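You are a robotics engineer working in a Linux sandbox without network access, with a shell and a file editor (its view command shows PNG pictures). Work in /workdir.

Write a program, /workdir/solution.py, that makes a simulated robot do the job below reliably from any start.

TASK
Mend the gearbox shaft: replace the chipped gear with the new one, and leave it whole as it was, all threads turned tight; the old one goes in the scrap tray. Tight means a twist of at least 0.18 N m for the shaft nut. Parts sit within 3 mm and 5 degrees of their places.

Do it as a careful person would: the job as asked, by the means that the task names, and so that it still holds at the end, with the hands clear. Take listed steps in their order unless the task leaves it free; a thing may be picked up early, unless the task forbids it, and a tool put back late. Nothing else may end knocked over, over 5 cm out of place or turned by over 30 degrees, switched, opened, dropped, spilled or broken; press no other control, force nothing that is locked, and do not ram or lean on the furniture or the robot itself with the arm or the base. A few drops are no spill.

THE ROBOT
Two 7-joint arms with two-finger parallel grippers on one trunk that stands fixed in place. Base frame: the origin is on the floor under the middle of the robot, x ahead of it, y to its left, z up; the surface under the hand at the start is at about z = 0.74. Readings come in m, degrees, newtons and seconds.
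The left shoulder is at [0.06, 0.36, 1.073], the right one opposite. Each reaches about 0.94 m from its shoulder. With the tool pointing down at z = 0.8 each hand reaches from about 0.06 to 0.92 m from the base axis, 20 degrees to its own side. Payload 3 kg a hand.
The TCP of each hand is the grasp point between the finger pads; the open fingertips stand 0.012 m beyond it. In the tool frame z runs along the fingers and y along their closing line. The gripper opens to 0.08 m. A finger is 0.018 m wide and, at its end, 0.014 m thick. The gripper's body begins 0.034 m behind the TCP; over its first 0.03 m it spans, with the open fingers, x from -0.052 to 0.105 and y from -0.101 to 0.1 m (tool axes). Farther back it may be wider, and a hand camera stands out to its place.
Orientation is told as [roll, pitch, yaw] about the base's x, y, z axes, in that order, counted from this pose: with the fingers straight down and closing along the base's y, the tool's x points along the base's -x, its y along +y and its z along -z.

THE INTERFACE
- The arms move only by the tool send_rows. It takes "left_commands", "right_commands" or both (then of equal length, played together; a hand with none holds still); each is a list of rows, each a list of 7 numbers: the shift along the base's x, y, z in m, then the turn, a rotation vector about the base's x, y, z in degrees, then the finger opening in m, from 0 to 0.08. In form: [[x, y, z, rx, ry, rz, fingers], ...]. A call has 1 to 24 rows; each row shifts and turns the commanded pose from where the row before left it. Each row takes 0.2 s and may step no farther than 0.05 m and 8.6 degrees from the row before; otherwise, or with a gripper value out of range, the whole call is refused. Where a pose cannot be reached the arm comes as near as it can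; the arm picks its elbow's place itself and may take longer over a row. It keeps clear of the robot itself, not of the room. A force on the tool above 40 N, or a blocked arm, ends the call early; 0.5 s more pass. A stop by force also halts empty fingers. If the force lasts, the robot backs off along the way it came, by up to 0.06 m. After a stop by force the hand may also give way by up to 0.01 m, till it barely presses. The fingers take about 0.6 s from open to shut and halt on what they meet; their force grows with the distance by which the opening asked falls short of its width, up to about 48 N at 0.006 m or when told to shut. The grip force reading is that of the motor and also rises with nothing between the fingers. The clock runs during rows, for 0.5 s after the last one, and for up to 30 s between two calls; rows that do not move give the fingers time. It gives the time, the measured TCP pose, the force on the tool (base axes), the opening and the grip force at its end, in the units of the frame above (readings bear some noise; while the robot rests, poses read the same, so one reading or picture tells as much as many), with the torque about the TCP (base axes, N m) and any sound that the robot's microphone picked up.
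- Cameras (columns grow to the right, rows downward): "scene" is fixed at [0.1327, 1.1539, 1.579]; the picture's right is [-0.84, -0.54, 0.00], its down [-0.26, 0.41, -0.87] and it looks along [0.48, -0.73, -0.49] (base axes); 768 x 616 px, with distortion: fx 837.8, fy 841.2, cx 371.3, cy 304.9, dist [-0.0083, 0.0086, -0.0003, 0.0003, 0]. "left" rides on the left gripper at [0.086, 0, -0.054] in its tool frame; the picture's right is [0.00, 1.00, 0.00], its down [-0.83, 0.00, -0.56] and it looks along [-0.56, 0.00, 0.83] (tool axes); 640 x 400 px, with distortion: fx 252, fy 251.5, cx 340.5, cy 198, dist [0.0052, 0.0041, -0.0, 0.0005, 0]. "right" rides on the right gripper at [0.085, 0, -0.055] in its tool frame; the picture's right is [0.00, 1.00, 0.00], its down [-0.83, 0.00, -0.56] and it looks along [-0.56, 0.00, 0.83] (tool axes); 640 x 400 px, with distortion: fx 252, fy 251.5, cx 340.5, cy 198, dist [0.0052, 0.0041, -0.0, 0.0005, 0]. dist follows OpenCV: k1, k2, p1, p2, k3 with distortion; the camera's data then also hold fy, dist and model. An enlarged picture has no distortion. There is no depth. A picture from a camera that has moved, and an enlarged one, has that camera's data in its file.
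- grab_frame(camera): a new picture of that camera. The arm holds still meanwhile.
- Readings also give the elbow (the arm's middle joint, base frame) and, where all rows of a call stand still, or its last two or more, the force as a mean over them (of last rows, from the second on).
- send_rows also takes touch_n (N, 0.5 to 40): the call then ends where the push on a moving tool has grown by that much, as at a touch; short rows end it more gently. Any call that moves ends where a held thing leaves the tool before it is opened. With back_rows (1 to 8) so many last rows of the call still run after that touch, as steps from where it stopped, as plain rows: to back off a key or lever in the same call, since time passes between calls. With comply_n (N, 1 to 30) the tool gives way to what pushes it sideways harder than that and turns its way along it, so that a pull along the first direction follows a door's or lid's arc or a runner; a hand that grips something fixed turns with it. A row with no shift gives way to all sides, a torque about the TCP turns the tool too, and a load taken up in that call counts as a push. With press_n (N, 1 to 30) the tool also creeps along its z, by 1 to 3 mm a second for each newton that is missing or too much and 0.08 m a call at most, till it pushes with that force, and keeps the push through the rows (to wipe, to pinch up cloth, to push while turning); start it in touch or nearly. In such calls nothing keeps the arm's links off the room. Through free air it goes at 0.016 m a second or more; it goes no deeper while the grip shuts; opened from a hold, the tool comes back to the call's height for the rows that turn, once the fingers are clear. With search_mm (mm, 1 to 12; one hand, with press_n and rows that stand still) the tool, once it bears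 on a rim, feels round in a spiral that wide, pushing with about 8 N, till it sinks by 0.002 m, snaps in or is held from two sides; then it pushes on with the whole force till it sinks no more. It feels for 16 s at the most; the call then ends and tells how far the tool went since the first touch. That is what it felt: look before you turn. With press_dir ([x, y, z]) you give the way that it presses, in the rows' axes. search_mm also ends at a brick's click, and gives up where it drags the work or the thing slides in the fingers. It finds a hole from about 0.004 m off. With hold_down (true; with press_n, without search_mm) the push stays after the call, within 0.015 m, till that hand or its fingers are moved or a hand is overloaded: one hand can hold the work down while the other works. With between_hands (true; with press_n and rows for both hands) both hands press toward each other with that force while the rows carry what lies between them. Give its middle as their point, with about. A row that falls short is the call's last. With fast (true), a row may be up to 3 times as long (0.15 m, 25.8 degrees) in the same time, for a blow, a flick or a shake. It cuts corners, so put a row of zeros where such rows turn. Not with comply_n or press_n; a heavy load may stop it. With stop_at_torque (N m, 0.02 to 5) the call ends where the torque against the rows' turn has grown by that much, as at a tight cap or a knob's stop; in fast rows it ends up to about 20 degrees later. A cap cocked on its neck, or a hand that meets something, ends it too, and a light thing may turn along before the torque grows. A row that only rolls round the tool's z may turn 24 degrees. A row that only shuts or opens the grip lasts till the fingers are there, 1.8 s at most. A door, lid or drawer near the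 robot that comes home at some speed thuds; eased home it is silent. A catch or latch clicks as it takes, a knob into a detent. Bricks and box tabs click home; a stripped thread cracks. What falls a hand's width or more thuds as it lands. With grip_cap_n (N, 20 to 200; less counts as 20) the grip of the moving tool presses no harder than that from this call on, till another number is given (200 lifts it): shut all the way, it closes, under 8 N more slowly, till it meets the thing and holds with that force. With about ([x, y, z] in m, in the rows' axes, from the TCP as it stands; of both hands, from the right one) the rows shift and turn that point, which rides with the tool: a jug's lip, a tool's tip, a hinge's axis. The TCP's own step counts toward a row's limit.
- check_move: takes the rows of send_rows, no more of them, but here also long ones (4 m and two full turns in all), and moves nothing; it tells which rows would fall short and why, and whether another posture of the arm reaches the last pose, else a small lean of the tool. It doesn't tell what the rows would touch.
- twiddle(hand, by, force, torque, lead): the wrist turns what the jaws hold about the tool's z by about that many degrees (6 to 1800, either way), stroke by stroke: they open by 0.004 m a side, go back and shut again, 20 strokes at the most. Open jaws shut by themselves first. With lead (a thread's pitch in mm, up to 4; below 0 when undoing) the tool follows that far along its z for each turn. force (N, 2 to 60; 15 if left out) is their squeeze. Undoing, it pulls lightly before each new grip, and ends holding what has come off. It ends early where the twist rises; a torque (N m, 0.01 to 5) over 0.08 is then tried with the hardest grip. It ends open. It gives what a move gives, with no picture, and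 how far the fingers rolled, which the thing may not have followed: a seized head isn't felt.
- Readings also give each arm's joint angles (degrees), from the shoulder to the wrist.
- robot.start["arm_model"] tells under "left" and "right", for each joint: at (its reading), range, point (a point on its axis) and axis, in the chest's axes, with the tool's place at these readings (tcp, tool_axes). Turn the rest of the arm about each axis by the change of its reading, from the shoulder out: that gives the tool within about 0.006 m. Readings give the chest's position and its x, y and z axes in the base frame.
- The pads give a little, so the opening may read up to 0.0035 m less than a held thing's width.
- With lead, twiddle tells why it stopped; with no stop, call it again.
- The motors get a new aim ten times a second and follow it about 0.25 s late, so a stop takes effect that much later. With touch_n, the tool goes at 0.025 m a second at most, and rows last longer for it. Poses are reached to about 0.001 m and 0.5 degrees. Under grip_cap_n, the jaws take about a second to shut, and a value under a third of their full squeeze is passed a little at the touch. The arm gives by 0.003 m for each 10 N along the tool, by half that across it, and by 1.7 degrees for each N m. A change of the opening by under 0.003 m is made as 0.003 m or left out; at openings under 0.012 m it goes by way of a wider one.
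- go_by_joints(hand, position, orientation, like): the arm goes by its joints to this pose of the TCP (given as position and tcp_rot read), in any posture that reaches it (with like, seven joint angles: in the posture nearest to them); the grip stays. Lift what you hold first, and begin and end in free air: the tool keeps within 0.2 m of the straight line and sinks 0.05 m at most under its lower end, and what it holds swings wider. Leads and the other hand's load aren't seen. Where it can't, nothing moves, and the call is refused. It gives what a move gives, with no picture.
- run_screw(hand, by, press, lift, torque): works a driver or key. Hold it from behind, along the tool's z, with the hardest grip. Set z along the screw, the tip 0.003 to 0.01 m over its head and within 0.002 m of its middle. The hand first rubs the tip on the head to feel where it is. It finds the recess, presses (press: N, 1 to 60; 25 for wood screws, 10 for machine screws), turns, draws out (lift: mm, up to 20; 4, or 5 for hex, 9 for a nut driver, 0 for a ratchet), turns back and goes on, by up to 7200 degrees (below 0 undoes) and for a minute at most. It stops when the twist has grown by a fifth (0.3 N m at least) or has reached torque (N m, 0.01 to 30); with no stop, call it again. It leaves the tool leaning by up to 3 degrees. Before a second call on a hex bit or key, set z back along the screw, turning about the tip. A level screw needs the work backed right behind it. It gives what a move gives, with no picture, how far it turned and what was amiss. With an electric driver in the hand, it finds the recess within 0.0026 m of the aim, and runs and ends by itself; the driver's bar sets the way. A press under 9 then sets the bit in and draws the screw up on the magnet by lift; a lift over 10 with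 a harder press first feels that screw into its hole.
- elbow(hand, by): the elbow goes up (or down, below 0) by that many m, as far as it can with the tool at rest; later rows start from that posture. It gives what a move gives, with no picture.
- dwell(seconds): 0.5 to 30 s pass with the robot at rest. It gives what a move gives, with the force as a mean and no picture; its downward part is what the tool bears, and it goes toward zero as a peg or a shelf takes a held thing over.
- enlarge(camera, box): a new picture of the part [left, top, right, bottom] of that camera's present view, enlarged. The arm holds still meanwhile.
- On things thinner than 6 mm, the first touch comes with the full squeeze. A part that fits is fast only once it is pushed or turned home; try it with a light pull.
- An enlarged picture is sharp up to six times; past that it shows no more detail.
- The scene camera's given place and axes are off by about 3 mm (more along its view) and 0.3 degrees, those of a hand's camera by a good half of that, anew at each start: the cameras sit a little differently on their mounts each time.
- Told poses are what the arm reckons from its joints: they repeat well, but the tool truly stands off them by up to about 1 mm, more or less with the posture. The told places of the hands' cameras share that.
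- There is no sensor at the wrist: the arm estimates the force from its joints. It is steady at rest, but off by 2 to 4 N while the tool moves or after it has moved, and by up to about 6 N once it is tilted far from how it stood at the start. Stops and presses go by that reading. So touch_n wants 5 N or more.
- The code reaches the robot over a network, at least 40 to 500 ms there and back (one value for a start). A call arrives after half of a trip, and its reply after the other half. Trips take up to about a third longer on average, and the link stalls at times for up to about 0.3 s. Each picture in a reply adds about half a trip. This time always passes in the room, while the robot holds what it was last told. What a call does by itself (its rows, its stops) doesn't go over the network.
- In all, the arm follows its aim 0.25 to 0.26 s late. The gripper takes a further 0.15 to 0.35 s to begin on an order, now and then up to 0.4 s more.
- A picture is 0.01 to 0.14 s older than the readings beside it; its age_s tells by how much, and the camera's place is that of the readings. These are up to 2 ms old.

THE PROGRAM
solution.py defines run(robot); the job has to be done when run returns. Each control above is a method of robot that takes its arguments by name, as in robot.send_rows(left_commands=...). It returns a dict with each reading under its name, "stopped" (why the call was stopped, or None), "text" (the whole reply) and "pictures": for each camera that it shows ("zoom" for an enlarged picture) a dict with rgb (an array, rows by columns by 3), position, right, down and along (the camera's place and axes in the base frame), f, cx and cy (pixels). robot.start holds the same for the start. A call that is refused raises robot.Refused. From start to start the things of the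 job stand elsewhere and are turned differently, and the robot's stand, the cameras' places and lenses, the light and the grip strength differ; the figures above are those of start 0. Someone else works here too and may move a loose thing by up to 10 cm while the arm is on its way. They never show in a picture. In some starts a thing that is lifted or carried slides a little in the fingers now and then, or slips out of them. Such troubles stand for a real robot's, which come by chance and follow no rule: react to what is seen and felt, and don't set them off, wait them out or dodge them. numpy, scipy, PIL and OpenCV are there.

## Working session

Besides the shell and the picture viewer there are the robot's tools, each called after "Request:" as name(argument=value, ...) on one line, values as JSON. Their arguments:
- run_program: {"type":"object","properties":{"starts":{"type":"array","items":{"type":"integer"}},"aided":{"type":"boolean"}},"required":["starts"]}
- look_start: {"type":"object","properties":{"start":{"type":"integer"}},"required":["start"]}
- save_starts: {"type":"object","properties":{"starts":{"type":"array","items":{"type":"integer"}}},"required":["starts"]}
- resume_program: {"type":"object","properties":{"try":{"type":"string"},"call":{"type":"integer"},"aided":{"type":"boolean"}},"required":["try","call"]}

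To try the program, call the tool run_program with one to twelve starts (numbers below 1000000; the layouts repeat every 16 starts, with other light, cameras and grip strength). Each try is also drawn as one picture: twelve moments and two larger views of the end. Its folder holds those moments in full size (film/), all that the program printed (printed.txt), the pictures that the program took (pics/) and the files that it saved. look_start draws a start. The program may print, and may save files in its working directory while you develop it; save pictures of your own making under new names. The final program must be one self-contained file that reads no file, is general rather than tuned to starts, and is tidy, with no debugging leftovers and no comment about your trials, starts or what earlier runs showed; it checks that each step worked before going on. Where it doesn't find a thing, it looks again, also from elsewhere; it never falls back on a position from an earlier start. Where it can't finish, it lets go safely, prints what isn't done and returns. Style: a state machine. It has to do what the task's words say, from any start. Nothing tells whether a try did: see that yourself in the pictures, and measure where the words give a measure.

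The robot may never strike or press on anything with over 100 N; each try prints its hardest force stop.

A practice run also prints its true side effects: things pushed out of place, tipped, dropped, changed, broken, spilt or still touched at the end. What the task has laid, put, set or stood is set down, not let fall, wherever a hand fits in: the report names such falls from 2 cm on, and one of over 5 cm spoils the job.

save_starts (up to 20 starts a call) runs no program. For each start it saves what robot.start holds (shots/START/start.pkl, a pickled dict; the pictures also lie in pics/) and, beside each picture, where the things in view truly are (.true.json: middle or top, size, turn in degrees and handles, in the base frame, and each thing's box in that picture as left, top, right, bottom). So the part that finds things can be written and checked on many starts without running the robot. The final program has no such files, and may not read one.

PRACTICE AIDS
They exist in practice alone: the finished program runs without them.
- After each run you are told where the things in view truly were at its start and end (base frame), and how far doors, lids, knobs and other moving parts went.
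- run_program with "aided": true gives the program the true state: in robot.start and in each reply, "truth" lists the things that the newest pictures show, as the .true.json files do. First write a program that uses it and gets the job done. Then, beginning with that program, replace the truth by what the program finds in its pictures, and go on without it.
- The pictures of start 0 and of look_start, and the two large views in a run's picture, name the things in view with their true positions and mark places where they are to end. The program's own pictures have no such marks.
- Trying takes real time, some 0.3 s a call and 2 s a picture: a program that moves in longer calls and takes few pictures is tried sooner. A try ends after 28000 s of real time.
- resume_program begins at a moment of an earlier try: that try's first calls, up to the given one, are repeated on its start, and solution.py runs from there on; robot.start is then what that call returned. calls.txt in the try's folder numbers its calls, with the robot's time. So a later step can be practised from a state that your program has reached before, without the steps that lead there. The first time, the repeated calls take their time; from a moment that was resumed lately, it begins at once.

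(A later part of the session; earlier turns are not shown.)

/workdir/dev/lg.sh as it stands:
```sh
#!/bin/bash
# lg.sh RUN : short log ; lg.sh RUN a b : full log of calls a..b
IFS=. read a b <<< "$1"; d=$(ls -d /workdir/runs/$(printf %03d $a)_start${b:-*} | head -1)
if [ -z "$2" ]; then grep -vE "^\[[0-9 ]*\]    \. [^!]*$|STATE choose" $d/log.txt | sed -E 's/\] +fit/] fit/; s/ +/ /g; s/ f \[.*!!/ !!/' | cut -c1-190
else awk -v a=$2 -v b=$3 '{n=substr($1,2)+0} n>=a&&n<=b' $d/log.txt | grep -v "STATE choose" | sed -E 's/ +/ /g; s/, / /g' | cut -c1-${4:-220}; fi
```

```bash
cd /workdir && cat src/24_table.py src/30_kin.py src/35_arm.py
```

```text
def is_red(plan):
    return (plan[..., RED] > 0.1) & (plan[..., BRASS] < 0.2 * plan[..., RED])


def is_orange(plan):
    return (plan[..., RED] > 0.08) & (plan[..., BRASS] > 0.25 * plan[..., RED])


def is_rusty(view, top):
    """Whether a gear has the chipped gear's brown face."""
    return np.median(view.plan(circles(top, (0.0145, 0.0235)))[..., RED]) > 0.035


def wears_ring(view, top):
    """Whether the synchro ring is on a gear; some of its brass shows even in glare."""
    return np.median(view.plan(circles(top, np.linspace(0.019, 0.025, 13)))[..., BRASS].max(1)) > 0.1


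def hub_yaw(view, top):
    """The turn of the hub, from its three dark keys."""
    rgb, _ = view.sample(circles(top - 0.003 * UP, np.linspace(0.0218, 0.0235, 5), 0.5))
    light = tones(rgb)[..., LIGHT].mean(1)
    dip = ndimage.uniform_filter1d(light, 60, mode="wrap") - ndimage.uniform_filter1d(light, 29, mode="wrap")
    return 0.5 * dip.reshape(3, -1).sum(0).argmax()


def patches(mask):
    """The connected parts of a mask, the largest first."""
    labels, _ = ndimage.label(ndimage.binary_opening(ndimage.binary_closing(mask, iterations=2)))
    return [labels == label for label in 1 + np.argsort(-np.bincount(labels.ravel())[1:])[:6]]


def corners_of(points):
    """The smallest rectangle round level points."""
    return np.c_[cv2.boxPoints(cv2.minAreaRect(np.float32(points[:, :2]))), np.full(4, points[0, 2])]


def find_plate(view, shaft):
    """The corners of the shaft's orange foot plate, if the picture shows it."""
    points = grid(shaft - 0.08, shaft + 0.08, 0.002, TABLE + 0.008)
    cells = is_orange(view.plan(points)) & (norm((points - shaft)[..., :2]) < 0.08)
    return corners_of(points[cells]) if cells.sum() > 300 else None


def find_tray(view, near):
    """The corners of the red tray's rim, if the picture shows it."""
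    points = grid(near - 0.4, near + 0.4, 0.002, TABLE + 0.03)
    for cells in patches(is_red(view.plan(points))):
        corners = corners_of(points[cells])
        if cells.sum() > 1500 and all(0.1 < side < 0.17 for side in norm(np.diff(corners, axis=0))):
            return corners
    return None


def find_stray(view, table, near, width, posts):
    """The outline's corners of a thing of that width, on the table or in the tray, that is none of the posts."""
    points = grid(near - 0.13, near + 0.13, 0.001, TABLE + width / 2)
    plan = view.plan(points)
    blue = plan[..., BLUE] >= min(0.09, plan[..., BLUE].max())
    ground = blue & (plan[..., LIGHT] > np.median(plan[blue, LIGHT]) - 0.2) | is_red(plan) & (plan[..., RED] > 0.22)
    known = np.uint8(table.margin(view.onto(points, TABLE)) < 0.005)
    for x, y, radius, top in posts:
        ends = (view.onto(np.array([[x, y, TABLE], [x, y, top]]), points[0, 0, 2]) - points[0, 0]) / 0.001
        cv2.line(known, *ends[:, 1::-1].astype(int).tolist(), 1, int(2200 * radius) + 8)
    for cells in patches(~ground & (known == 0)):
        corners = corners_of(points[cells])
        short, long = sorted(norm(np.diff(corners[:3], axis=0)))
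        whole, is_ring = abs(points[cells] - near)[:, :2].max() < 0.125, np.median(plan[cells, BRASS]) > 0.14
        if whole and not is_ring and 0.85 < long / width < 1.3 and short > 0.005:
            return corners
    return None


class Table:
    """A plan of the table top, from several pictures."""
    STEP = 0.005

    def __init__(self, views):
        self.points = grid(*WORKSPACE, self.STEP, TABLE)
        plans = np.array([view.plan(self.points) for view in views])
        blue = (plans[..., BLUE] > 0.1) & (plans[..., LIGHT] > 1.03)
        labels, _ = ndimage.label(ndimage.binary_opening(blue.sum(0) >= 2, iterations=2))
        self.bare = labels == np.bincount(labels[labels > 0], minlength=2)[1:].argmax() + 1
        self.glimpsed = (plans[..., BLUE] > 0.1).any(0)
        self.orange = is_orange(plans).sum(0) / np.maximum(plans.any(-1).sum(0), 1)

    def plates(self):
        """The likeliest places of the shaft's orange foot plate."""
        near, wide = (ndimage.uniform_filter(self.bare * 1.0, n) * n * n for n in (27, 39))
        score = ndimage.uniform_filter(self.orange, 23) * (wide - near)
        for _ in range(3):
            best = self.points.reshape(-1, 3)[score.argmax()]
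            score[norm(self.points - best) < 0.08] = 0
            yield best

    def clear(self, outline):
        """Take a thing off the plan that is known by itself, and with it what it hid in some of the pictures."""
        cells = np.int32(np.rint((outline - self.points[0, 0])[:, 1::-1] / self.STEP))
        away = ndimage.distance_transform_edt(cv2.fillConvexPoly(np.ones(self.bare.shape), cells, 0)) * self.STEP
        self.bare |= (away < 0.011) | (away < 0.04) & self.glimpsed

    def is_open(self, places):
        """Whether a part may lie there: on the table, and not where something large is, such as the leaflet."""
        return self.extent(self.extent(~self.bare, self.points) < 0.045, places) > 0.045

    def loose_thing(self):
        """The place of the largest thing on the plan that may be a part."""
        return self.points.reshape(-1, 3)[(self.extent(~self.bare & self.is_open(self.points), self.points)).argmax()]

    def block(self, centre, radius):
        self.bare &= norm((self.points - centre)[..., :2]) > radius

    def extent(self, cells, places):
        """How far those cells of the plan extend round each of the places."""
        index = (places - self.points[0, 0]).reshape(-1, 3)[:, :2].T / self.STEP
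        extents = ndimage.map_coordinates(ndimage.distance_transform_edt(cells) * self.STEP, index, order=1)
        return extents.reshape(places.shape[:-1])

    def margin(self, places):
        return self.extent(self.bare, places)

    def posts(self):
        """What else stands on the table, such as the leaflet, taken to rise steeply from its outline."""
        hidden = ~self.bare & np.maximum.accumulate(self.bare, axis=0)
        depth = ndimage.distance_transform_edt(hidden)[::3, ::3] * self.STEP
        edge = (depth > 0.006) & (depth < 0.13)
        return [(x, y, 0.008, TABLE + 2.2 * d) for (x, y, _), d in zip(self.points[::3, ::3][edge], depth[edge])]


# ---------------------------------------------------------------------------------- planning

class Kinematics:
    """One arm's joints and the room that its links take, for many poses at once."""

    def __init__(self, start, hand):
        model, chest = start["arm_model"][hand], np.array(start["chest position"])
        self.side = 1 if hand == "left" else -1
        self.zero = np.array(model["at"])
        self.low, self.high = np.array(model["range"]).T + [[3], [-3]]
        self.low[3] = 38    # the elbow stays a little bent
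        self.points = np.array(model["point"]) + chest
        self.axes = np.array(model["axis"]) / norm(np.array(model["axis"]))[:, None]
        self.tcp, self.tool = np.array(model["tcp"]) + chest, np.array(model["tool_axes"]).T
        self.shoulder = self.points[0]
        self.links, self.centres, self.radii = (np.array(column) for column in zip(*self.hull()))

    def hull(self):
        """Balls that cover forearm, wrist and gripper body: link, centre, radius."""
        wrist, along = self.points[5], self.tool[:, 2]
        inward = -self.side * self.axes[5]
        back = self.axes[4] * np.sign(self.axes[4] @ (self.points[3] - wrist))
        last = self.tcp - 0.207 * along
        balls = [(3, self.points[3], 0.1), (5, wrist, 0.055), (5, (wrist + last) / 2, 0.055),
                 (5, last + 0.012 * along, 0.052), (5, last - 0.035 * along, 0.052)]
        balls += [(4, wrist + a * inward + b * back, r) for a, b, r in (
            (0.05, 0, 0.056), (0.08, 0, 0.053), (0.085, 0.05, 0.04), (0.08, 0.1, 0.036),
            (0.06, 0.15, 0.04), (0.02, 0.2, 0.06), (0, 0.26, 0.06))]
        body = [((0, 0, -0.125), 0.046), ((0, 0, -0.155), 0.046), ((0, 0.07, -0.125), 0.024),
                ((0, -0.07, -0.125), 0.024), ((0.093, 0, -0.064), 0.021), ((0.06, 0, -0.078), 0.012),
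                ((-0.039, 0, -0.066), 0.019), ((-0.039, 0, -0.085), 0.019)]
        body += [((0, y, -0.053), 0.0195) for y in np.linspace(-0.085, 0.085, 9)]
        body += [((0, y, -0.08), 0.025) for y in np.linspace(-0.08, 0.08, 7)]
        return balls + [(6, self.tcp + self.tool @ centre, r) for centre, r in body]

    def bearing(self, position):
        return bearing_of(position - self.shoulder)

    def reach(self, position):
        return norm((position - self.shoulder)[..., :2])

    def frames(self, joints):
        """How each link is turned and shifted from where the model has it."""
        turns, shifts = [np.tile(np.eye(3), (len(joints), 1, 1))], [np.zeros((len(joints), 3))]
        for point, axis, angle in zip(self.points, self.axes, (joints - self.zero).T):
            step = turn(axis, angle)
            shifts.append(shifts[-1] + np.einsum("nij,nj->ni", turns[-1], point - step @ point))
            turns.append(turns[-1] @ step)
        return np.stack(turns[1:], 1), np.stack(shifts[1:], 1)

    def solve(self, positions, attitudes, joints):
        """Postures near the given ones for these poses, and which poses are reached."""
        for _ in range(25):
            turns, shifts = self.frames(joints)
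            tcp = turns[:, 6] @ self.tcp + shifts[:, 6]
            twist = Rotation.from_matrix(attitudes @ (turns[:, 6] @ self.tool).transpose(0, 2, 1)).as_rotvec()
            error = np.c_[positions - tcp, 0.2 * twist]
            axes = np.einsum("nkij,kj->nki", turns, self.axes)
            levers = tcp[:, None] - np.einsum("nkij,kj->nki", turns, self.points) - shifts
            jacobian = np.concatenate([np.cross(axes, levers), 0.2 * axes], 2)
            for _ in range(2):
                damped = jacobian.transpose(0, 2, 1) @ jacobian + 1e-4 * np.eye(6)
                step = np.degrees(jacobian @ np.linalg.solve(damped, error[..., None]))[..., 0]
                at_end = (joints <= self.low) & (step < 0) | (joints >= self.high) & (step > 0)
                jacobian = jacobian * ~at_end[..., None]
            step *= 15 / np.maximum(abs(step).max(1, keepdims=True), 15)
            joints = np.clip(joints + step, self.low, self.high)
        return joints, norm(error) < 0.0005

    def room(self, positions, azimuths, tilts, opening, posts):
        """For each pose, the least gap to the posts (x, y, radius, top); -1 where it is out of reach."""
        attitudes, bearings = attitude(azimuths, tilts), self.bearing(positions)
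        seeds = np.tile([0.0, 60, 0, 80, 0, 20, 0], (len(positions), 1))
        seeds[:, 0], seeds[:, 6] = -self.side * bearings, self.side * (azimuths - bearings) - 180
        fingers = np.array([(0, side * (opening / 2 + out), z, r) for side in (1, -1) for out, z, r in (
            (0.006, 0.003, 0.01), (0.01, -0.012, 0.012), (0.014, -0.026, 0.014))])
        gap = self.gap(positions[:, None] + fingers[:, :3] @ attitudes.transpose(0, 2, 1), fingers[:, 3], posts)
        joints, reached = self.solve(positions, attitudes, seeds)
        # The arm eases its last joint away from its end by swinging the elbow, so allow for both.
        eased = joints + np.clip(-152 - joints[:, 6:], 0, 25) * [0.2, 0, -0.5, 0, -0.9, 0, 1]
        for posture in joints, self.solve(positions, attitudes, eased)[0]:
            turns, shifts = self.frames(posture)
            balls = np.einsum("nkij,kj->nki", turns[:, self.links], self.centres) + shifts[:, self.links]
            gap = np.minimum(gap, self.gap(balls, self.radii, posts))
            gap = np.minimum(gap, (balls[..., 2] - self.radii - TABLE)[:, self.links < 6].min(1))
        return np.where(reached, gap, -1.0)

    @staticmethod
    def gap(balls, radii, posts):
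        least = np.full(len(balls), 1.0)
        for x, y, radius, top in posts:
            aside = np.maximum(np.hypot(balls[..., 0] - x, balls[..., 1] - y) - radius, 0)
            least = np.minimum(least, (np.hypot(aside, np.maximum(balls[..., 2] - top, 0)) - radii).min(1))
        return least


# ------------------------------------------------------------------------------------ moving

class Setback(Exception):
    """A step did not work."""


class Arm:
    """One arm with its camera. Its aim is a position, an azimuth and a tilt; see attitude()."""
    CRUISE = TABLE + 0.2    # what the hand holds passes over the shaft
    SWING = 35.0            # keeps the tilted tool out of line with the forearm

    def __init__(self, robot, hand):
        self.robot, self.hand = robot, hand
        self.model = Kinematics(robot.start, hand)
        self.side = self.model.side
        self.read(robot.start)
        self.aim, self.aim_axes = self.position, self.axes
        self.azimuth, self.tilt, self.jaws = 180.0 * self.side, 0.0, 0.08
        self.lens = View(robot.start["pictures"][hand])
        self.mount = self.axes.T @ (self.lens.eye - self.position), self.axes.T @ self.lens.axes
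        self.mount_error = np.zeros(3)
        self.home = at_height(self.model.shoulder + 0.63 * heading(5.0 * self.side), TABLE + 0.36)

    def read(self, reply):
        self.position = np.array(reply[f"{self.hand}_position"])
        self.axes = Rotation.from_euler("xyz", reply[f"{self.hand}_tcp_rot"], degrees=True).as_matrix() @ FINGERS_DOWN
        self.force = np.array(reply[f"{self.hand}_ft_force"])
        self.twist = reply[f"{self.hand}_wrist_torque"][2]
        self.opening = reply[f"{self.hand}_opening"]
        self.joints = reply[f"{self.hand}_joint angles"]

    def follow(self, path, **options):
        """Play waypoints (position, azimuth, tilt, jaws), one a row. False if the robot stopped short."""
        for first in range(0, len(path), 24):
            rows, leg = [], path[first:first + 24]
            for position, azimuth, tilt, jaws in leg:
                axes = attitude(azimuth, tilt)
                rotation = Rotation.from_matrix(axes @ self.aim_axes.T).as_rotvec(degrees=True)
                rows.append([float(v) for v in (*(position - self.aim), *rotation, min(jaws, 0.08))])
                self.aim, self.aim_axes = position, axes
            reply = self.robot.send_rows(**{f"{self.hand}_commands": rows}, **options)
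            self.read(reply)
            _, self.azimuth, self.tilt, self.jaws = leg[-1]
            if reply["stopped"] or "out of reach" in reply["text"]:
                self.take_stand(leg[len(leg) // 2][1])
                return False
        return True

    def take_stand(self, rough_azimuth):
        """Count the next row from where the tool has really got to."""
        self.aim = self.position
        if self.askew():
            self.azimuth = rough_azimuth + wrap(bearing_of(self.axes[:, 0]) - rough_azimuth)
            self.tilt, self.aim_axes = np.degrees(np.arcsin(self.axes[2, 0])), self.axes

    def askew(self):
        return np.abs(self.axes - self.aim_axes).max() > 0.017

    def arc(self, start, end, step=0.035):
        """The waypoints from one to another, on an arc about the shoulder."""
        first, last = (np.r_[self.model.bearing(p), self.model.reach(p), p[2], a, t] for p, a, t, _ in (start, end))
        count = int(max(norm(end[0] - start[0]) / step, norm((last - first)[3:]) / 7)) + 1
        return [(at_height(self.model.shoulder + reach * heading(bearing), z), azimuth, tilt, end[3])
                for bearing, reach, z, azimuth, tilt in np.linspace(first, last, count + 1)[1:]]

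    @property
    def waypoint(self):
        return self.aim, self.azimuth, self.tilt, self.jaws

    def move(self, position=None, azimuth=None, tilt=None, jaws=None, step=0.035, **options):
        goal = [now if new is None else new for now, new in zip(self.waypoint, (position, azimuth, tilt, jaws))]
        return self.follow(self.arc(self.waypoint, goal, step), **options)

    def to_height(self, z, **options):
        return self.move(at_height(self.aim, z), **options)

    def travel(self, position, azimuth, tilt, jaws=None):
        """Rise clear of everything and go to the position, or to cruising height above it."""
        goal = at_height(position, max(position[2], self.CRUISE))
        if self.aim[2] < self.CRUISE - 0.015 and not self.to_height(self.CRUISE):
            raise Setback("the hand could not rise")
        for _ in range(2):
            if tilt > self.tilt + 5 and abs(azimuth - self.azimuth) > 100:     # it would lean backward on the way
                self.move(azimuth=azimuth + 60 * np.sign(self.azimuth - azimuth))
            if self.move(goal, azimuth, tilt, jaws) and abs(self.joints[2]) < 100:
                return self.settle(goal, 0.0025)
            self.unwind()
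        raise Setback("the arm stopped on its way")

    def unwind(self):
        """Go home by the joints, into the plain posture."""
        self.to_height(self.home[2])
        like = [-5.0 * self.side, 13.0, 0.0, 100.0, 0.0, 67.0, -135.0]
        self.read(self.robot.go_by_joints(hand=self.hand, position=self.home.tolist(), like=like,
                                          orientation=[0.0, 0.0, -130.0 * self.side]))
        self.take_stand(50.0 * self.side)

    def feel_down(self, z, force=8, step=0.003):
        """Sink to the height or until something holds the tool up; returns how far above it that is."""
        stop = None
        while not self.to_height(z, step=step, touch_n=force):
            if self.position[2] < z + 0.006 or stop is not None and stop - self.position[2] < 0.001:
                break
            stop = self.position[2]
        return self.position[2] - z

    def settle(self, place, tolerance=0.0008):
        """In free air, take out what the tool still stands off the place."""
        azimuth, tilt = self.azimuth, self.tilt
        if norm(place - self.position) > tolerance or self.askew():
            self.take_stand(azimuth)
            self.move(place, azimuth, tilt)

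    def is_held_back(self, shift):
        """Try a small shift, there and back, to feel whether what the hand holds is caught."""
        before = self.position
        self.move(self.aim + shift)
        went = (self.position - before) @ shift / (shift @ shift)
        self.move(self.aim - shift)
        return went < 0.7

    def let_go(self, jaws):
        """Open the fingers, after taking off any push up or down."""
        easy = at_height(self.aim, self.position[2])
        self.follow([(easy, self.azimuth, self.tilt, opening) for opening in (self.jaws, jaws)])

    def roll(self, angle, rise, jaws):
        """Waypoints that set the jaws and then turn the upright tool about itself."""
        shares = np.linspace(0, 1, int(abs(angle) / 22) + 2)
        return [(self.aim + share * rise * UP, self.azimuth + share * angle, 0.0, jaws) for share in shares]

    def facing(self, point, swing=SWING):
        """The azimuth at that swing from the line between the shoulder and the point."""
        return self.model.bearing(point) + swing * self.side

    def rest(self):
        if norm(self.aim - self.home) > 0.01:
            self.travel(self.home, 50.0 * self.side, 0.0)

    def overlook(self, point):
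        """Bring the camera high above a point of the table; it looks straight down at all but the nearest."""
        bearing, distance = self.model.bearing(point), self.model.reach(point)
        reach = np.interp(distance, (0.55, 0.72, 0.82), (0.63, 0.68, 0.78))
        tilt = np.interp(distance, (0.4, 0.72), (0.0, 34.0))
        place = at_height(self.model.shoulder + reach * heading(bearing), TABLE + 0.32)
        self.travel(place, self.facing(point, 10), tilt, 0.08)

    def frame(self):
        self.lens = View(self.robot.grab_frame(camera=self.hand)["pictures"][self.hand], self.axes @ self.mount_error)
        return self.lens

    def look(self, centre, radius):
        """An enlarged picture of a level circle."""
        lens = copy.copy(self.lens)
        lens.eye, lens.axes = self.position + self.axes @ (self.mount[0] + self.mount_error), self.axes @ self.mount[1]
        pixels = lens.project(centre + radius * heading(np.arange(0, 360, 15.0)))
        low = np.clip(pixels.min(0), 0, lens.size - 60)
        high = np.clip(pixels.max(0), low + 50, lens.size)
        reply = self.robot.enlarge(camera=self.hand, box=[int(v) for v in (*low, *high)])
        return View(reply["pictures"]["zoom"], self.axes @ self.mount_error, lens.gain)
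```

```bash
cd /workdir && python dev/pv.py 3 420 38.31002:22,23,24,25,26,27; cat dev/pv.py; cat dev/hooks.py
```

```text
# pv.py cols width RUN:k,k,k ...
import sys;sys.path.insert(0,'/workdir/dev')
from common import *
if os.path.exists('/workdir/v/b.png'):os.remove('/workdir/v/b.png')
cols,w=int(sys.argv[1]),int(sys.argv[2]);ims=[];L=[]
for a in sys.argv[3:]:
    r,ks=a.split(':')
    for k in ks.split(','):
        f=sorted(glob.glob(rdir(r)+'/film/*'))[int(k[1:])] if k[0]=='f' else picfile(r,int(k))
        im=cv2.imread(f)[...,::-1];ims.append(cv2.resize(im,(w,im.shape[0]*w//im.shape[1]),interpolation=cv2.INTER_AREA));L.append(r+':'+k)
sheet(ims,cols,'/workdir/v/b.png',L)


# ======================= development hooks =======================
import time as _time
np.set_printoptions(precision=4, suppress=True, linewidth=200)
_T = {}; _clock = [0.0]; _n = [0]; _p = [0, 0]; _log = open('log.txt', 'w')
def LOG(*a): print(f'[{_n[0]} {_clock[0]:.0f}]', *a, file=_log, flush=True)
class _Spy:
    def __init__(s, r): s.r = r; s.start = r.start; s.Refused = r.Refused; s.truth(r.start)
    def truth(s, o):
        for t in o.get('truth') or []:
            if 'centre' in t and not (t['name'] in ('synchro hub', 'brass synchro ring') and .78 < t['centre'][2] < .81 and t['tilt'] == 0 and 'large gear' in _T and np.hypot(*(np.array(t['centre']) - _T['large gear']['centre'])[:2]) < .005):
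                _T[t['name'].replace('black ', '')] = dict(t, n=_n[0])
    def __getattr__(s, name):
        def call(**k):
            o = getattr(s.r, name)(**k); _n[0] += 1; _clock[0] = o.get('clock', _clock[0])
            if name in ('enlarge', 'grab_frame'): s.truth(o); _p[0] += 1; _p[1] = _p[0]
            for h in ('left', 'right'):
                if h + '_commands' in k or k.get('hand') == h:
                    extra = [l[:130] for l in o['text'].split('\n') if not l.startswith(('left_', 'right_', 'chest', 'clock')) and 'joints allow' not in l and 'stops so far' not in l]
                    rows = np.array(k.get(h + '_commands', [[0] * 7]))
                    LOG('   .', h[0], len(rows), 'd', (rows[:, :3].sum(0) * 1000).round(1), rows[:, 5].sum().round(), 'p', np.array(o[h + '_position']), 'f', o[h + '_ft_force'], 'tz', o[h + '_wrist_torque'][2], 'o', o[h + '_opening'], o[h + '_grasp_force'], 'q', np.round(o[h + '_joint angles']).astype(int), *(['!!'] + extra if extra else []))
            return o
        return call
_fit = fit_outline
_J = [None, None]
def fit_outline(view, rims, top, *a, **k):
    s = _fit(view, rims, top, *a, **k); name = _J[0].part.name if _J[0].part else 'ball bearing'; t = _T.get(name); e = ''
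    if t and t['n'] == _n[0]: e = f"ERR {((s.top - [*t['centre'][:2], t['foot_top_z'][1]]) * 1000).round(1)} yaw {t['yaw']} tilt {t['tilt']}"
    LOG(f' fit #{_p[1]}', name, s.top, 'moved', ((s.top - top) * 1000).round(1), f'yaw {s.yaw:.1f} lean {s.lean:.1f} sup {s.support:.2f}/{s.weakest:.2f}', e)
    with open('fits.txt', 'a') as f: print(repr(dict(k=_p[1], name=name, eye=view.eye.tolist(), top=top.tolist(), a=[np.array(x).tolist() for x in a], truth=t if t and t['n'] == _n[0] else None, state=_J[1], held=bool(_J[0].held))), file=f)
    return s
def _wrap(name):
    f = getattr(Job, name)
    def g(self, *a, **k):
        _J[:] = self, name; LOG('STATE', name, self.part.name if self.part else '')
        if name not in ('choose', 'survey'): _dump(self, name)
        try: return f(self, *a, **k)
        except Setback as e: LOG('SETBACK', e); raise
        finally:
            if name == 'sight': LOG(' shaft', self.shaft, 'mount', self.main.mount_error * 1000, self.main.hand)
    setattr(Job, name, g)
for _s in "survey sight choose search unscrew pull_off park scrap fetch drag lay_flat slide_on press screw recover give_up finish".split(): _wrap(_s)
_run = run
def run(robot):
    t = _time.time()
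    try: (_resume if _RESUME else _run)(_Spy(robot))
    finally: print(f'calls {_n[0]} sim {_clock[0]:.0f} real {_time.time() - t:.0f}')
import pickle as _pk, io as _io, zlib as _zl, base64 as _b64
class _P(_pk.Pickler):
    def persistent_id(s, o):
        if isinstance(o, _Spy): return 'robot'
        if isinstance(o, type) and globals().get(o.__name__) is o and o.__name__ != 'Rotation': return o.__name__
class _U(_pk.Unpickler):
    def persistent_load(s, k): return s.robot if k == 'robot' else globals()[k]
def _dump(job, name):
    for a in job.arms: a.lens = copy.copy(a.lens); a.lens.rgb = None
    b = _io.BytesIO(); _P(b).dump(job.__dict__)
    with open('states.txt', 'a') as f: print(_n[0], name, job.part.name.replace(' ', '_') if job.part else '-', _b64.b64encode(_zl.compress(b.getvalue())).decode(), file=f)
_RESUME = []
def _load(robot, line):
    n, name, _, blob = line.split()
    u = _U(_io.BytesIO(_zl.decompress(_b64.b64decode(blob)))); u.robot = robot
    return int(n), name, u.load()
def _resume(robot):
    (n, name, old), act = min(((_load(robot, l), act) for l, act in _RESUME), key=lambda o: sum(norm(a.position - robot.start[a.hand + '_position']) + norm(a.model.zero - robot.start['arm_model'][a.hand]['at']) * 0 if 'arm_model' in robot.start else norm(a.position - robot.start[a.hand + '_position']) for a in o[0][2]['arms']))
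    _n[0] = n
    init = Arm.__init__; Arm.__init__ = lambda *a: None
    job = Job(robot); Arm.__init__ = init
    job.__dict__.update(old); fresh = {p.name: p for p in make_parts() + [make_ring()]}
    if len(job.parts) > 7: fresh['small gear'].looks['flat'] = fresh['small gear'].looks.pop('bare')
    for p in job.parts:
        for k, v in fresh[p.name].__dict__.items():
            if k not in p.__dict__ or k in ('width', 'height', 'seat', 'tips', 'looks'): setattr(p, k, v)
    if len(job.parts) > 7: job.ring = job.parts[3]
    if not hasattr(job.table, 'glimpsed'): job.table.glimpsed = job.table.bare
    if job.plate is None: job.plate = np.array([at_height(job.shaft[:2] + d, .748) for d in ((-.049, -.059), (.049, -.059), (.049, .059), (-.049, .059))])
    for a in job.arms:
        a.read(robot.start)
        if not hasattr(a, 'home'): a.home = at_height(a.model.shoulder + 0.58 * heading(18.0 * a.side), TABLE + 0.36); a.lens.gain = 1.0
    box = dict(job=job, name=name); exec(act, globals(), box)
    Job.survey = lambda self: box['name']
    job.run()
def stop_at(state, part=None):
    f = getattr(Job, state)
    setattr(Job, state, lambda self: None if part is None or part in self.part.name else f(self))
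```

View /workdir/v/b.png

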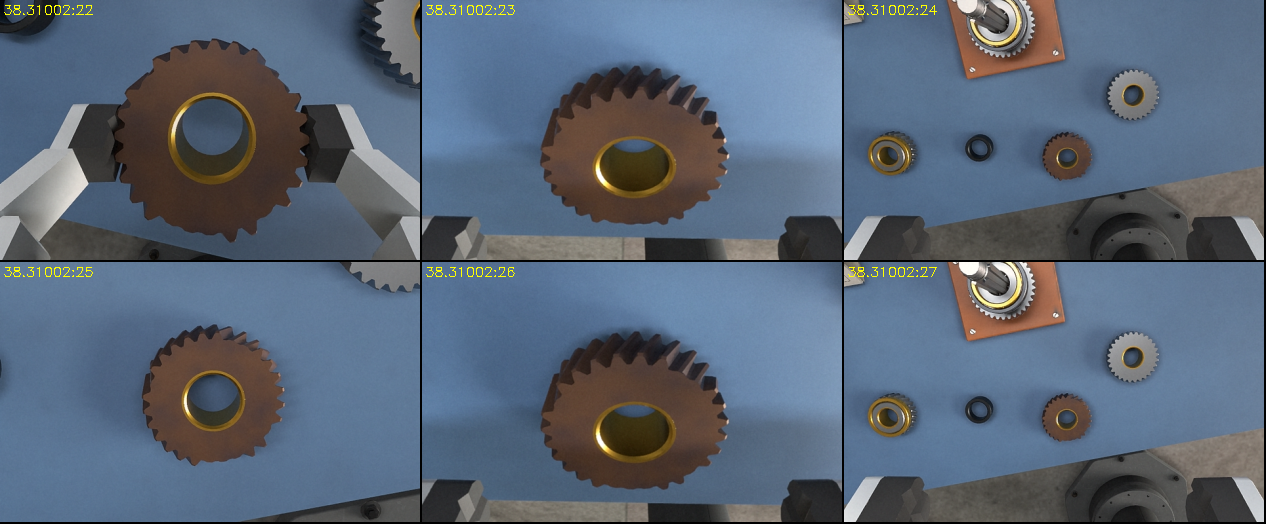

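```bash
cd /workdir && dev/lg.sh 38.31002 140 185 230
```

```text
[140 265] . l 1 d [0. 0. 0.] 0.0 p [0.7663 0.1686 0.9396] f [0.5 0.5 -0.9] tz -0.01 o 0.0795 0.0 q [ 21 31 -6 102 -63 23 -88]
[141 270] . l 24 d [ -0. 0. -117.1] 0.0 p [0.7661 0.1689 0.8221] f [0.9 -0.8 0.6] tz 0.11 o 0.0795 0.0 q [ 25 45 -12 96 -74 17 -72]
[142 271] . l 1 d [ 0.3 -0.6 0.8] 0.0 p [0.7674 0.1685 0.8232] f [0.7 -0.6 -0.7] tz 0.05 o 0.0795 0.0 q [ 25 45 -12 96 -74 17 -73]
[143 272] . l 1 d [-0. 0. 0.] 0.0 p [0.7674 0.1685 0.8233] f [0.6 -0.6 -0.6] tz 0.04 o 0.0586 37.9 q [ 25 45 -12 96 -74 17 -73]
[144 278] . l 24 d [ 0. -0. 117.1] 0.0 p [0.7668 0.1681 0.9411] f [-0.4 -0.3 -6.0] tz -0.02 o 0.0586 37.5 q [ 21 31 -6 102 -63 24 -89]
[144 278] STATE scrap chipped gear
[145 281] . l 9 d [-165.4 -39.2 -143.5] -8.0 p [0.6015 0.1292 0.7968] f [-0.1 -1.9 -2.9] tz 0.07 o 0.0586 37.9 q [ 35 32 -12 121 -109 20 -36]
[146 281] fit #22 chipped gear [0.6049 0.1298 0.797 ] moved [-0.5 -0.2 -0.5] yaw 11.2 lean 0.0 sup 0.88/0.77 
[147 285] . l 11 d [ 0. -0. -40.5] 0.0 p [0.602 0.1284 0.7618] f [0.8 0.3 -3.3] tz -0.08 o 0.0586 38.3 q [ 34 37 -11 118 -113 21 -31] !! stopped in row 11 (left hand): the force on the tool changed by as much as was asked; the com
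[148 286] . l 2 d [0. 0. 0.] 0.0 p [0.6018 0.1287 0.762 ] f [1.1 0.0 -0.9] tz -0.04 o 0.08 0.1 q [ 34 37 -11 118 -114 21 -31]
[149 288] . l 6 d [ -0. 0. 178.2] 0.0 p [0.6015 0.1293 0.9396] f [0.7 0.7 -1.1] tz -0.16 o 0.08 0.0 q [ 35 12 -12 130 -83 21 -68]
[149 288] STATE fetch chipped gear
[150 291] . l 10 d [ 85.6 286.7 160. ] 38.0 p [0.6869 0.4152 1.0998] f [0.4 -2.6 -1.6] tz -0.1 o 0.08 0.0 q [ 6 14 -12 97 3 70 -137]
[151 295] . r 17 d [ -82.6 544.7 -160. ] 52.0 p [0.6052 0.1298 0.941 ] f [-0.1 1.1 -0.2] tz -0.05 o 0.08 0.1 q [ 30 42 17 78 -13 62 -133]
[152 297] . r 6 d [ 0. 0. -141.4] 0.0 p [0.6047 0.1308 0.7988] f [0.1 1.2 0.5] tz 0.04 o 0.08 0.1 q [ 31 54 15 78 -16 50 -132]
[153 297] fit #23 chipped gear [0.6063 0.1298 0.7649] moved [ 1.3 -0.2 2.6] yaw 1.6 lean 0.0 sup 0.45/0.27 
[153 297] fit #23 chipped gear [0.6063 0.1298 0.7649] moved [ 1.3 -0.2 2.6] yaw 1.6 lean 0.0 sup 0.45/0.27 
[153 297] fit #23 chipped gear [0.6053 0.1303 0.7639] moved [-1.8 0.3 -0.7] yaw 3.2 lean 0.0 sup 0.46/0.34 
[153 297] fit #23 chipped gear [0.6052 0.1304 0.7638] moved [2.3 0.5 3.8] yaw 3.2 lean 0.0 sup 0.51/0.36 
[153 297] fit #23 chipped gear [0.603 0.1295 0.7613] moved [-2. -0.5 -1. ] yaw 9.6 lean 0.0 sup 0.38/0.21 
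[153 297] fit #23 chipped gear [0.603 0.1295 0.7613] moved [-2. -0.5 -1. ] yaw 9.6 lean 0.0 sup 0.38/0.21 
[153 297] fit #23 chipped gear [0.6047 0.129 0.7633] moved [-2.3 -1.1 -1.3] yaw 8.0 lean 0.0 sup 0.42/0.23 
[153 297] fit #23 chipped gear [0.6029 0.1294 0.7612] moved [-0. -0.6 1.2] yaw 9.6 lean 0.0 sup 0.37/0.16 
[153 297] STATE drag chipped gear
[154 301] . r 5 d [ 0. 0. 141.4] 0.0 p [0.6047 0.1297 0.9403] f [0.0 1.5 -0.6] tz -0.03 o 0.08 0.1 q [ 29 42 18 78 -14 62 -133]
[155 305] . r 17 d [ 82.6 -544.7 160. ] -52.0 p [ 0.687 -0.4145 1.0996] f [-0.5 1.2 -0.9] tz -0.01 o 0.08 0.1 q [ -6 13 1 97 0 70 -135]
[156 308] . l 9 d [ -89.4 -238.6 -160. ] -33.0 p [0.598 0.1776 0.9394] f [-0.2 -1.4 -0.5] tz 0.07 o 0.08 0.0 q [ 21 13 -2 122 0 44 -144]
[157 310] . l 5 d [ 0. 0. -104.7] 0.0 p [0.5978 0.1777 0.8356] f [0.1 -1.2 -0.7] tz 0.25 o 0.08 0.0 q [ 20 25 -1 124 0 32 -144]
[158 311] . l 1 d [ 0.4 -1.1 0. ] 0.0 p [0.5985 0.1769 0.8359] f [0.2 -0.9 -0.8] tz 0.22 o 0.08 0.0 q [ 20 25 -1 123 0 32 -144]
[159 316] . l 21 d [ 0. 0. -61.3] 0.0 p [0.598 0.1765 0.7749] f [-0.7 0.3 -1.1] tz 0.16 o 0.08 0.0 q [ 20 33 -2 122 2 25 -145] !! stopped in row 21 (left hand): the force on the tool passed its limit at 40 N (the readings are from
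[160 318] . l 10 d [47. 17.1 0. ] 0.0 p [0.6449 0.1935 0.775 ] f [0.1 -0.8 -1.1] tz 0.16 o 0.08 0.0 q [ 17 37 -1 113 1 30 -148]
[161 319] . l 1 d [-2.3 -0.9 0. ] 0.0 p [0.6427 0.1925 0.7752] f [1.1 0.3 -1.2] tz 0.0 o 0.08 0.1 q [ 17 37 -1 113 1 29 -147]
[162 322] . l 5 d [ 0. 0. 165.1] 0.0 p [0.6426 0.191 0.9391] f [-0.4 -1.1 -1.0] tz 0.0 o 0.08 0.0 q [ 16 19 0 114 0 47 -146]
[162 322] STATE search chipped gear
[163 323] . l 6 d [ 22.3 -66.5 120. ] -28.0 p [0.6646 0.1252 1.0596] f [-0.3 -0.2 -2.4] tz -0.15 o 0.08 0.1 q [ 17 8 4 117 -9 32 -163]
[164 323] fit #24 chipped gear [0.6066 0.1303 0.7597] moved [-25.3 -8.7 -12.6] yaw 11.2 lean 0.0 sup 0.76/0.62 
[165 323] fit #25 chipped gear [0.6059 0.1304 0.7588] moved [-1.4 0.2 -3.5] yaw 11.2 lean 0.0 sup 0.80/0.70 
[165 323] fit #25 chipped gear [0.6059 0.1304 0.7588] moved [ -4.4 0.7 -13.5] yaw 11.2 lean 0.0 sup 0.80/0.70 
[165 323] fit #25 chipped gear [0.6061 0.1304 0.7595] moved [ -6.9 1.1 -22. ] yaw 9.6 lean 0.0 sup 0.82/0.70 
[165 323] fit #25 chipped gear [0.6059 0.1304 0.7588] moved [-1.7 0.3 -4.3] yaw 11.2 lean 0.0 sup 0.80/0.70 
[165 323] fit #25 chipped gear [0.6082 0.13 0.7667] moved [ 0.9 -0.1 4.4] yaw 6.4 lean 0.0 sup 0.59/0.25 
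[165 323] fit #25 chipped gear [0.6084 0.13 0.7673] moved [-1.9 0.3 -5. ] yaw 6.4 lean 0.0 sup 0.60/0.27 
[165 323] fit #25 chipped gear [0.6159 0.1289 0.7926] moved [ 2.9 -0.4 11.1] yaw 1.6 lean 0.0 sup 0.56/0.23 
[165 323] fit #25 chipped gear [0.6083 0.13 0.7671] moved [ 0.8 -0.1 4. ] yaw 6.4 lean 0.0 sup 0.59/0.25 
[165 323] STATE fetch chipped gear
[166 329] . l 10 d [ 22.7 288.8 40. ] 61.0 p [0.6875 0.4138 1.0997] f [-0.9 -1.2 -1.5] tz 0.04 o 0.08 0.0 q [ 6 14 -13 97 3 70 -137]
[167 333] . r 17 d [ -80.7 545. -160. ] 52.0 p [0.6058 0.1302 0.9394] f [-1.0 0.6 0.5] tz -0.09 o 0.08 0.0 q [ 27 43 20 77 -16 63 -132]
[168 335] . r 6 d [ 0. 0. -141.4] 0.0 p [0.6062 0.13 0.7989] f [-0.6 1.9 -0.3] tz 0.03 o 0.08 0.0 q [ 30 55 16 77 -17 50 -131]
[169 335] fit #26 chipped gear [0.6075 0.1301 0.7653] moved [ 0.6 -0.2 3. ] yaw 1.6 lean 0.0 sup 0.42/0.23 
[169 335] fit #26 chipped gear [0.6075 0.1301 0.7653] moved [ 0.6 -0.2 3. ] yaw 1.6 lean 0.0 sup 0.42/0.23 
[169 335] fit #26 chipped gear [0.608 0.1303 0.7657] moved [-1.1 0. 1.1] yaw 1.6 lean 0.0 sup 0.38/0.27 
[169 335] fit #26 chipped gear [0.6067 0.1304 0.7644] moved [1.9 0.2 4.4] yaw 3.2 lean 0.0 sup 0.44/0.36 
[169 335] fit #26 chipped gear [0.6047 0.1293 0.7625] moved [-2.2 -1. 0.2] yaw 9.6 lean 0.0 sup 0.38/0.20 
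[169 335] fit #26 chipped gear [0.6047 0.1293 0.7625] moved [-2.2 -1. 0.2] yaw 9.6 lean 0.0 sup 0.38/0.20 
[169 335] fit #26 chipped gear [0.6046 0.1292 0.7623] moved [-4.5 -1.1 -2.3] yaw 9.6 lean 0.0 sup 0.39/0.20 
[169 335] fit #26 chipped gear [0.6029 0.1291 0.7606] moved [-1.9 -1.1 0.6] yaw 0.0 lean 0.0 sup 0.39/0.16 
[169 335] STATE drag chipped gear
[170 339] . r 5 d [ 0. 0. 141.4] 0.0 p [0.6062 0.1301 0.9398] f [-1.2 1.6 -1.5] tz -0.11 o 0.08 0.1 q [ 28 43 20 77 -15 63 -132]
[171 343] . r 17 d [ 80.7 -545. 160. ] -52.0 p [ 0.6866 -0.4153 1.0996] f [-0.7 1.7 0.6] tz -0.17 o 0.08 0.2 q [ -8 13 3 97 -1 70 -134]
[172 346] . l 9 d [ -88.4 -238.6 -160. ] -33.0 p [0.5993 0.1762 0.9398] f [-0.8 -0.6 -1.0] tz -0.08 o 0.08 0.0 q [ 18 13 1 122 -1 44 -144]
[173 348] . l 5 d [ 0. 0. -104.7] 0.0 p [0.5993 0.1762 0.8351] f [-0.5 0.5 -0.2] tz 0.29 o 0.08 0.0 q [ 20 25 -1 123 0 32 -144]
[174 353] . l 21 d [ 0. 0. -61.] 0.0 p [0.5994 0.1755 0.7748] f [-0.9 -0.3 -0.3] tz -0.16 o 0.08 0.2 q [ 19 33 0 122 0 25 -144] !! stopped in row 21 (left hand): the force on the tool passed its limit at 40 N (the readings are fro
[175 355] . l 10 d [47. 17.1 0. ] 0.0 p [0.6468 0.1932 0.775 ] f [-1.5 -0.1 -0.1] tz 0.01 o 0.08 0.0 q [ 16 38 0 112 0 30 -146]
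[176 356] . l 1 d [-2.3 -0.9 0. ] 0.0 p [0.6438 0.1922 0.7748] f [0.4 0.6 -0.2] tz 0.08 o 0.08 0.1 q [ 16 37 0 113 -1 29 -146]
[177 358] . l 5 d [ 0. 0. 165.2] 0.0 p [0.6438 0.1913 0.9392] f [-0.3 -0.3 -1.4] tz 0.17 o 0.08 0.0 q [ 14 19 2 114 -1 47 -146]
[177 358] STATE search chipped gear
[178 360] . l 6 d [ 21.3 -65.3 120. ] -28.0 p [0.6651 0.1268 1.0603] f [0.6 -1.2 -2.1] tz -0.04 o 0.08 0.0 q [ 15 8 6 117 -9 32 -163]
[179 360] fit #27 chipped gear [0.6073 0.1302 0.7603] moved [-25.5 -8.8 -12. ] yaw 11.2 lean 0.0 sup 0.69/0.52 
[180 360] fit #28 chipped gear [0.6064 0.1306 0.7587] moved [-1.5 0.5 -3.6] yaw 11.2 lean 0.0 sup 0.81/0.70 
[180 360] fit #28 chipped gear [0.6064 0.1306 0.7587] moved [ -4.4 0.9 -13.6] yaw 11.2 lean 0.0 sup 0.80/0.70 
[180 360] fit #28 chipped gear [0.6065 0.1306 0.7591] moved [ -7. 1.3 -22.4] yaw 9.6 lean 0.0 sup 0.81/0.70 
[180 360] fit #28 chipped gear [0.6064 0.1306 0.7587] moved [-1.8 0.5 -4.4] yaw 11.2 lean 0.0 sup 0.81/0.70 
[180 360] fit #28 chipped gear [0.6075 0.1305 0.7628] moved [-0.4 0.3 0.5] yaw 6.4 lean 0.0 sup 0.63/0.32 
[180 360] fit #28 chipped gear [0.6096 0.1302 0.7695] moved [-1.3 0.4 -2.8] yaw 1.6 lean 0.0 sup 0.54/0.18 
[180 360] fit #28 chipped gear [0.6094 0.1302 0.769 ] moved [ -4.1 0.8 -12.5] yaw 1.6 lean 0.0 sup 0.54/0.18 
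[180 360] fit #28 chipped gear [0.6076 0.1304 0.763 ] moved [-0.5 0.4 -0.1] yaw 6.4 lean 0.0 sup 0.63/0.32 
[180 360] STATE fetch chipped gear
[181 366] . l 10 d [ 22.3 288.6 40. ] 61.0 p [0.6879 0.4152 1.0992] f [-1.3 -1.2 -0.9] tz 0.08 o 0.08 0.0 q [ 5 14 -12 97 3 70 -137]
[182 370] . r 17 d [ -80.2 545.2 -160. ] 52.0 p [0.6068 0.1298 0.9393] f [-0.3 1.4 -1.6] tz -0.07 o 0.08 0.1 q [ 26 43 22 77 -16 63 -132]
[183 372] . r 6 d [ 0. 0. -141.4] 0.0 p [0.6065 0.1309 0.7991] f [-1.5 1.5 1.4] tz -0.16 o 0.08 0.1 q [ 29 55 17 77 -18 50 -131]
[184 372] fit #29 chipped gear [0.6075 0.1298 0.7645] moved [ 0. -0.7 2.2] yaw 1.6 lean 0.0 sup 0.39/0.21 
[184 372] fit #29 chipped gear [0.6075 0.1298 0.7645] moved [ 0. -0.7 2.2] yaw 1.6 lean 0.0 sup 0.39/0.21 
[184 372] fit #29 chipped gear [0.6102 0.1307 0.7675] moved [0.7 0.1 2.9] yaw 1.6 lean 0.0 sup 0.43/0.30 
[184 372] fit #29 chipped gear [0.607 0.1309 0.764 ] moved [1.6 0.5 4. ] yaw 3.2 lean 0.0 sup 0.40/0.29 
[184 372] fit #29 chipped gear [0.6043 0.1299 0.7609] moved [-3.1 -0.6 -1.4] yaw 9.6 lean 0.0 sup 0.38/0.23 
[184 372] fit #29 chipped gear [0.6043 0.1299 0.7609] moved [-3.1 -0.6 -1.4] yaw 9.6 lean 0.0 sup 0.38/0.23 
[184 372] fit #29 chipped gear [0.6076 0.1295 0.7648] moved [-2. -1.1 0.1] yaw 8.0 lean 0.0 sup 0.39/0.20 
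[184 372] fit #29 chipped gear [0.6055 0.1301 0.7622] moved [ 0.2 -0.3 2.3] yaw 8.0 lean 0.0 sup 0.36/0.11 
[184 372] STATE drag chipped gear
[185 376] . r 5 d [ 0. 0. 141.4] 0.0 p [0.6064 0.1302 0.9399] f [-0.1 1.8 -0.8] tz -0.1 o 0.08 0.1 q [ 27 43 21 77 -16 63 -132]
```

```bash
cd /workdir && ls runs/038_start31002 runs/038_start31002/film; grep -n "limit at" runs/038_start31002/log.txt | cut -c1-330; sed -n 157,161p runs/038_start31002/calls.txt | cut -c1-400; cat runs/038_start31002/printed.txt; grep -c "STATE drag" runs/038_start31002/log.txt; grep -A8 "STATE drag" runs/038_start31002/log.txt | grep " l 2[0-9] d" | cut -c1-250; grep -l "limit at" runs/*/log.txt | head -30
```

```text
runs/038_start31002:
calls.txt
film
film.png
fits.txt
log.txt
pics
printed.txt
solution.py
states.txt

runs/038_start31002/film:
00_0s.png
01_40s.png
02_76s.png
03_115s.png
04_165s.png
05_229s.png
06_358s.png
07_504s.png
08_662s.png
09_781s.png
10_916s.png
11_1038s.png
207:[159 316]    . l 21 d [  0.    0.  -61.3] 0.0 p [0.598  0.1765 0.7749] f [-0.7, 0.3, -1.1] tz 0.16 o 0.08 0.0 q [  20   33   -2  122    2   25 -145] !! stopped in row 21 (left hand): the force on the tool passed its limit at 40 N (the readings are from after the stop); the commande
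240:[174 353]    . l 21 d [  0.   0. -61.] 0.0 p [0.5994 0.1755 0.7748] f [-0.9, -0.3, -0.3] tz -0.16 o 0.08 0.2 q [  19   33    0  122    0   25 -144] !! stopped in row 21 (left hand): the force on the tool passed its limit at 40 N (the readings are from after the stop); the commande
273:[189 390]    . l 21 d [  0.   0. -61.] 0.0 p [0.6002 0.1768 0.7744] f [0.4, -1.2, 0.3] tz 0.18 o 0.08 0.0 q [  17   33    1  122   -2   25 -143] !! stopped in row 21 (left hand): the force on the tool passed its limit at 40 N (the readings are from after the stop); the commande
645:[363 798]    . l 10 d [-47.  -17.1   0. ] 0.0 p [0.5668 0.1592 0.7757] f [0.8, -0.1, -0.7] tz 0.07 o 0.08 0.0 q [ 26  30  -4 127 -85  21 -48] !! stopped in row 10 (left hand): the force on the tool passed its limit at 40 N (the readings are from after the stop); the commande
157 309.9 s send_rows
158 310.8 s send_rows
159 315.9 s send_rows
160 318.5 s send_rows
161 319.3 s send_rows
park: the synchro hub is not in the fingers
Not done: the shaft nut is not in its place; the ball bearing is not in its place; the synchro hub is not in its place; the small gear is not in its place; the spacer is not in its place; the new gear is not in its place; the chipped gear is not seen in the scrap tray; the nut has not been tightened
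calls 463 sim 1038 real 728
20
[159 316]    . l 21 d [  0.    0.  -61.3] 0.0 p [0.598  0.1765 0.7749] f [-0.7, 0.3, -1.1] tz 0.16 o 0.08 0.0 q [  20   33   -2  122    2   25 -145] !! stopped in row 21 (left hand): the force on the tool passed its limit at 40 N (the readings are fr
[174 353]    . l 21 d [  0.   0. -61.] 0.0 p [0.5994 0.1755 0.7748] f [-0.9, -0.3, -0.3] tz -0.16 o 0.08 0.2 q [  19   33    0  122    0   25 -144] !! stopped in row 21 (left hand): the force on the tool passed its limit at 40 N (the readings are fro
[189 390]    . l 21 d [  0.   0. -61.] 0.0 p [0.6002 0.1768 0.7744] f [0.4, -1.2, 0.3] tz 0.18 o 0.08 0.0 q [  17   33    1  122   -2   25 -143] !! stopped in row 21 (left hand): the force on the tool passed its limit at 40 N (the readings are from a
[205 425]    . l 21 d [  0.    0.  -61.7] 0.0 p [0.6007 0.1764 0.775 ] f [0.6, -0.5, 1.1] tz 0.19 o 0.08 0.1 q [  16   33    2  122   -3   25 -142]
[221 462]    . l 21 d [  0.   0. -62.] 0.0 p [0.6031 0.1765 0.7744] f [-1.3, -0.5, 4.2] tz 0.04 o 0.08 0.0 q [  15   33    4  121   -5   25 -141]
[236 498]    . l 21 d [  0.   0. -61.] 0.0 p [0.6129 0.1798 0.773 ] f [0.6, -0.6, 0.5] tz 0.18 o 0.08 0.0 q [  28   35   -5  121 -101   32  -34]
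[253 536]    . l 21 d [  0.    0.  -60.9] 0.0 p [0.5968 0.1577 0.7744] f [-0.8, -0.7, 0.4] tz 0.13 o 0.08 0.0 q [  16   34    5  121   -6   25 -140] !! stopped in row 21 (left hand): the force on the tool changed by as much as was asked; the commande
[269 572]    . l 21 d [  0.  -0. -61.] 0.0 p [0.6055 0.1623 0.7743] f [-1.0, 0.9, 3.5] tz 0.14 o 0.08 0.0 q [  14   34    5  119   -7   26 -139]
[284 608]    . l 21 d [  0.   0. -61.] 0.0 p [0.6138 0.1769 0.7731] f [0.4, -0.6, 0.9] tz 0.12 o 0.08 0.1 q [ 26  35  -4 120 -98  30 -37]
[300 644]    . l 21 d [  0.    0.  -60.1] 0.0 p [0.5927 0.17   0.7743] f [-1.8, -1.4, 3.6] tz -0.01 o 0.08 0.0 q [  14   33    5  123   -6   24 -140]
[316 682]    . l 20 d [  0.    0.  -59.2] 0.0 p [0.603  0.1749 0.7706] f [-0.4, -0.7, 1.4] tz -0.05 o 0.08 0.1 q [  24   34   -1  123 -120   33  -26]
[347 756]    . l 21 d [  0.    0.  -60.2] 0.0 p [0.6039 0.1905 0.7746] f [-2.2, -0.3, 2.4] tz 0.16 o 0.08 0.0 q [   8   33    8  122  -11   25 -136]
[362 795]    . l 21 d [  0.   0. -61.] 0.0 p [0.6138 0.1766 0.7737] f [0.3, -1.0, 0.4] tz 0.22 o 0.08 0.0 q [ 22  34  -4 120 -80  20 -57]
[378 832]    . l 21 d [  0.   0. -61.] 0.0 p [0.5905 0.1682 0.775 ] f [-0.8, -1.0, 4.2] tz 0.11 o 0.08 0.1 q [  12   33    7  122   -9   26 -138]
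[393 870]    . l 21 d [  0.   0. -61.] 0.0 p [0.6178 0.1761 0.7749] f [-1.5, -1.7, 1.3] tz 0.05 o 0.08 0.0 q [  12   35    6  117   -7   28 -118]
[409 910]    . l 21 d [  0.    0.  -60.5] 0.0 p [0.5982 0.1698 0.7747] f [-0.6, 0.1, 4.2] tz 0.25 o 0.0798 0.0 q [  12   34    7  121   -9   26 -138]
[424 947]    . l 21 d [  0.  -0. -61.] 0.0 p [0.6223 0.1755 0.7748] f [-0.2, -0.3, 1.4] tz 0.07 o 0.08 0.0 q [  12   36    5  116   -7   28 -117]
[440 986]    . l 21 d [  0.   -0.  -60.1] 0.0 p [0.5909 0.1862 0.775 ] f [-2.1, 1.2, 3.8] tz 0.13 o 0.0798 0.0 q [  11   32    6  124   -8   25 -138]
[455 1023]    . l 21 d [  0.  -0. -61.] 0.0 p [0.6183 0.1781 0.7749] f [-1.6, 0.0, -0.2] tz 0.06 o 0.08 0.1 q [  14   35    4  117   -6   28 -118] !! stopped in row 21 (left hand): the force on the tool changed by as much as was asked; the commanded 
runs/025_start14/log.txt
runs/026_start11/log.txt
runs/032_start7/log.txt
runs/037_start2008/log.txt
runs/038_start31002/log.txt
```

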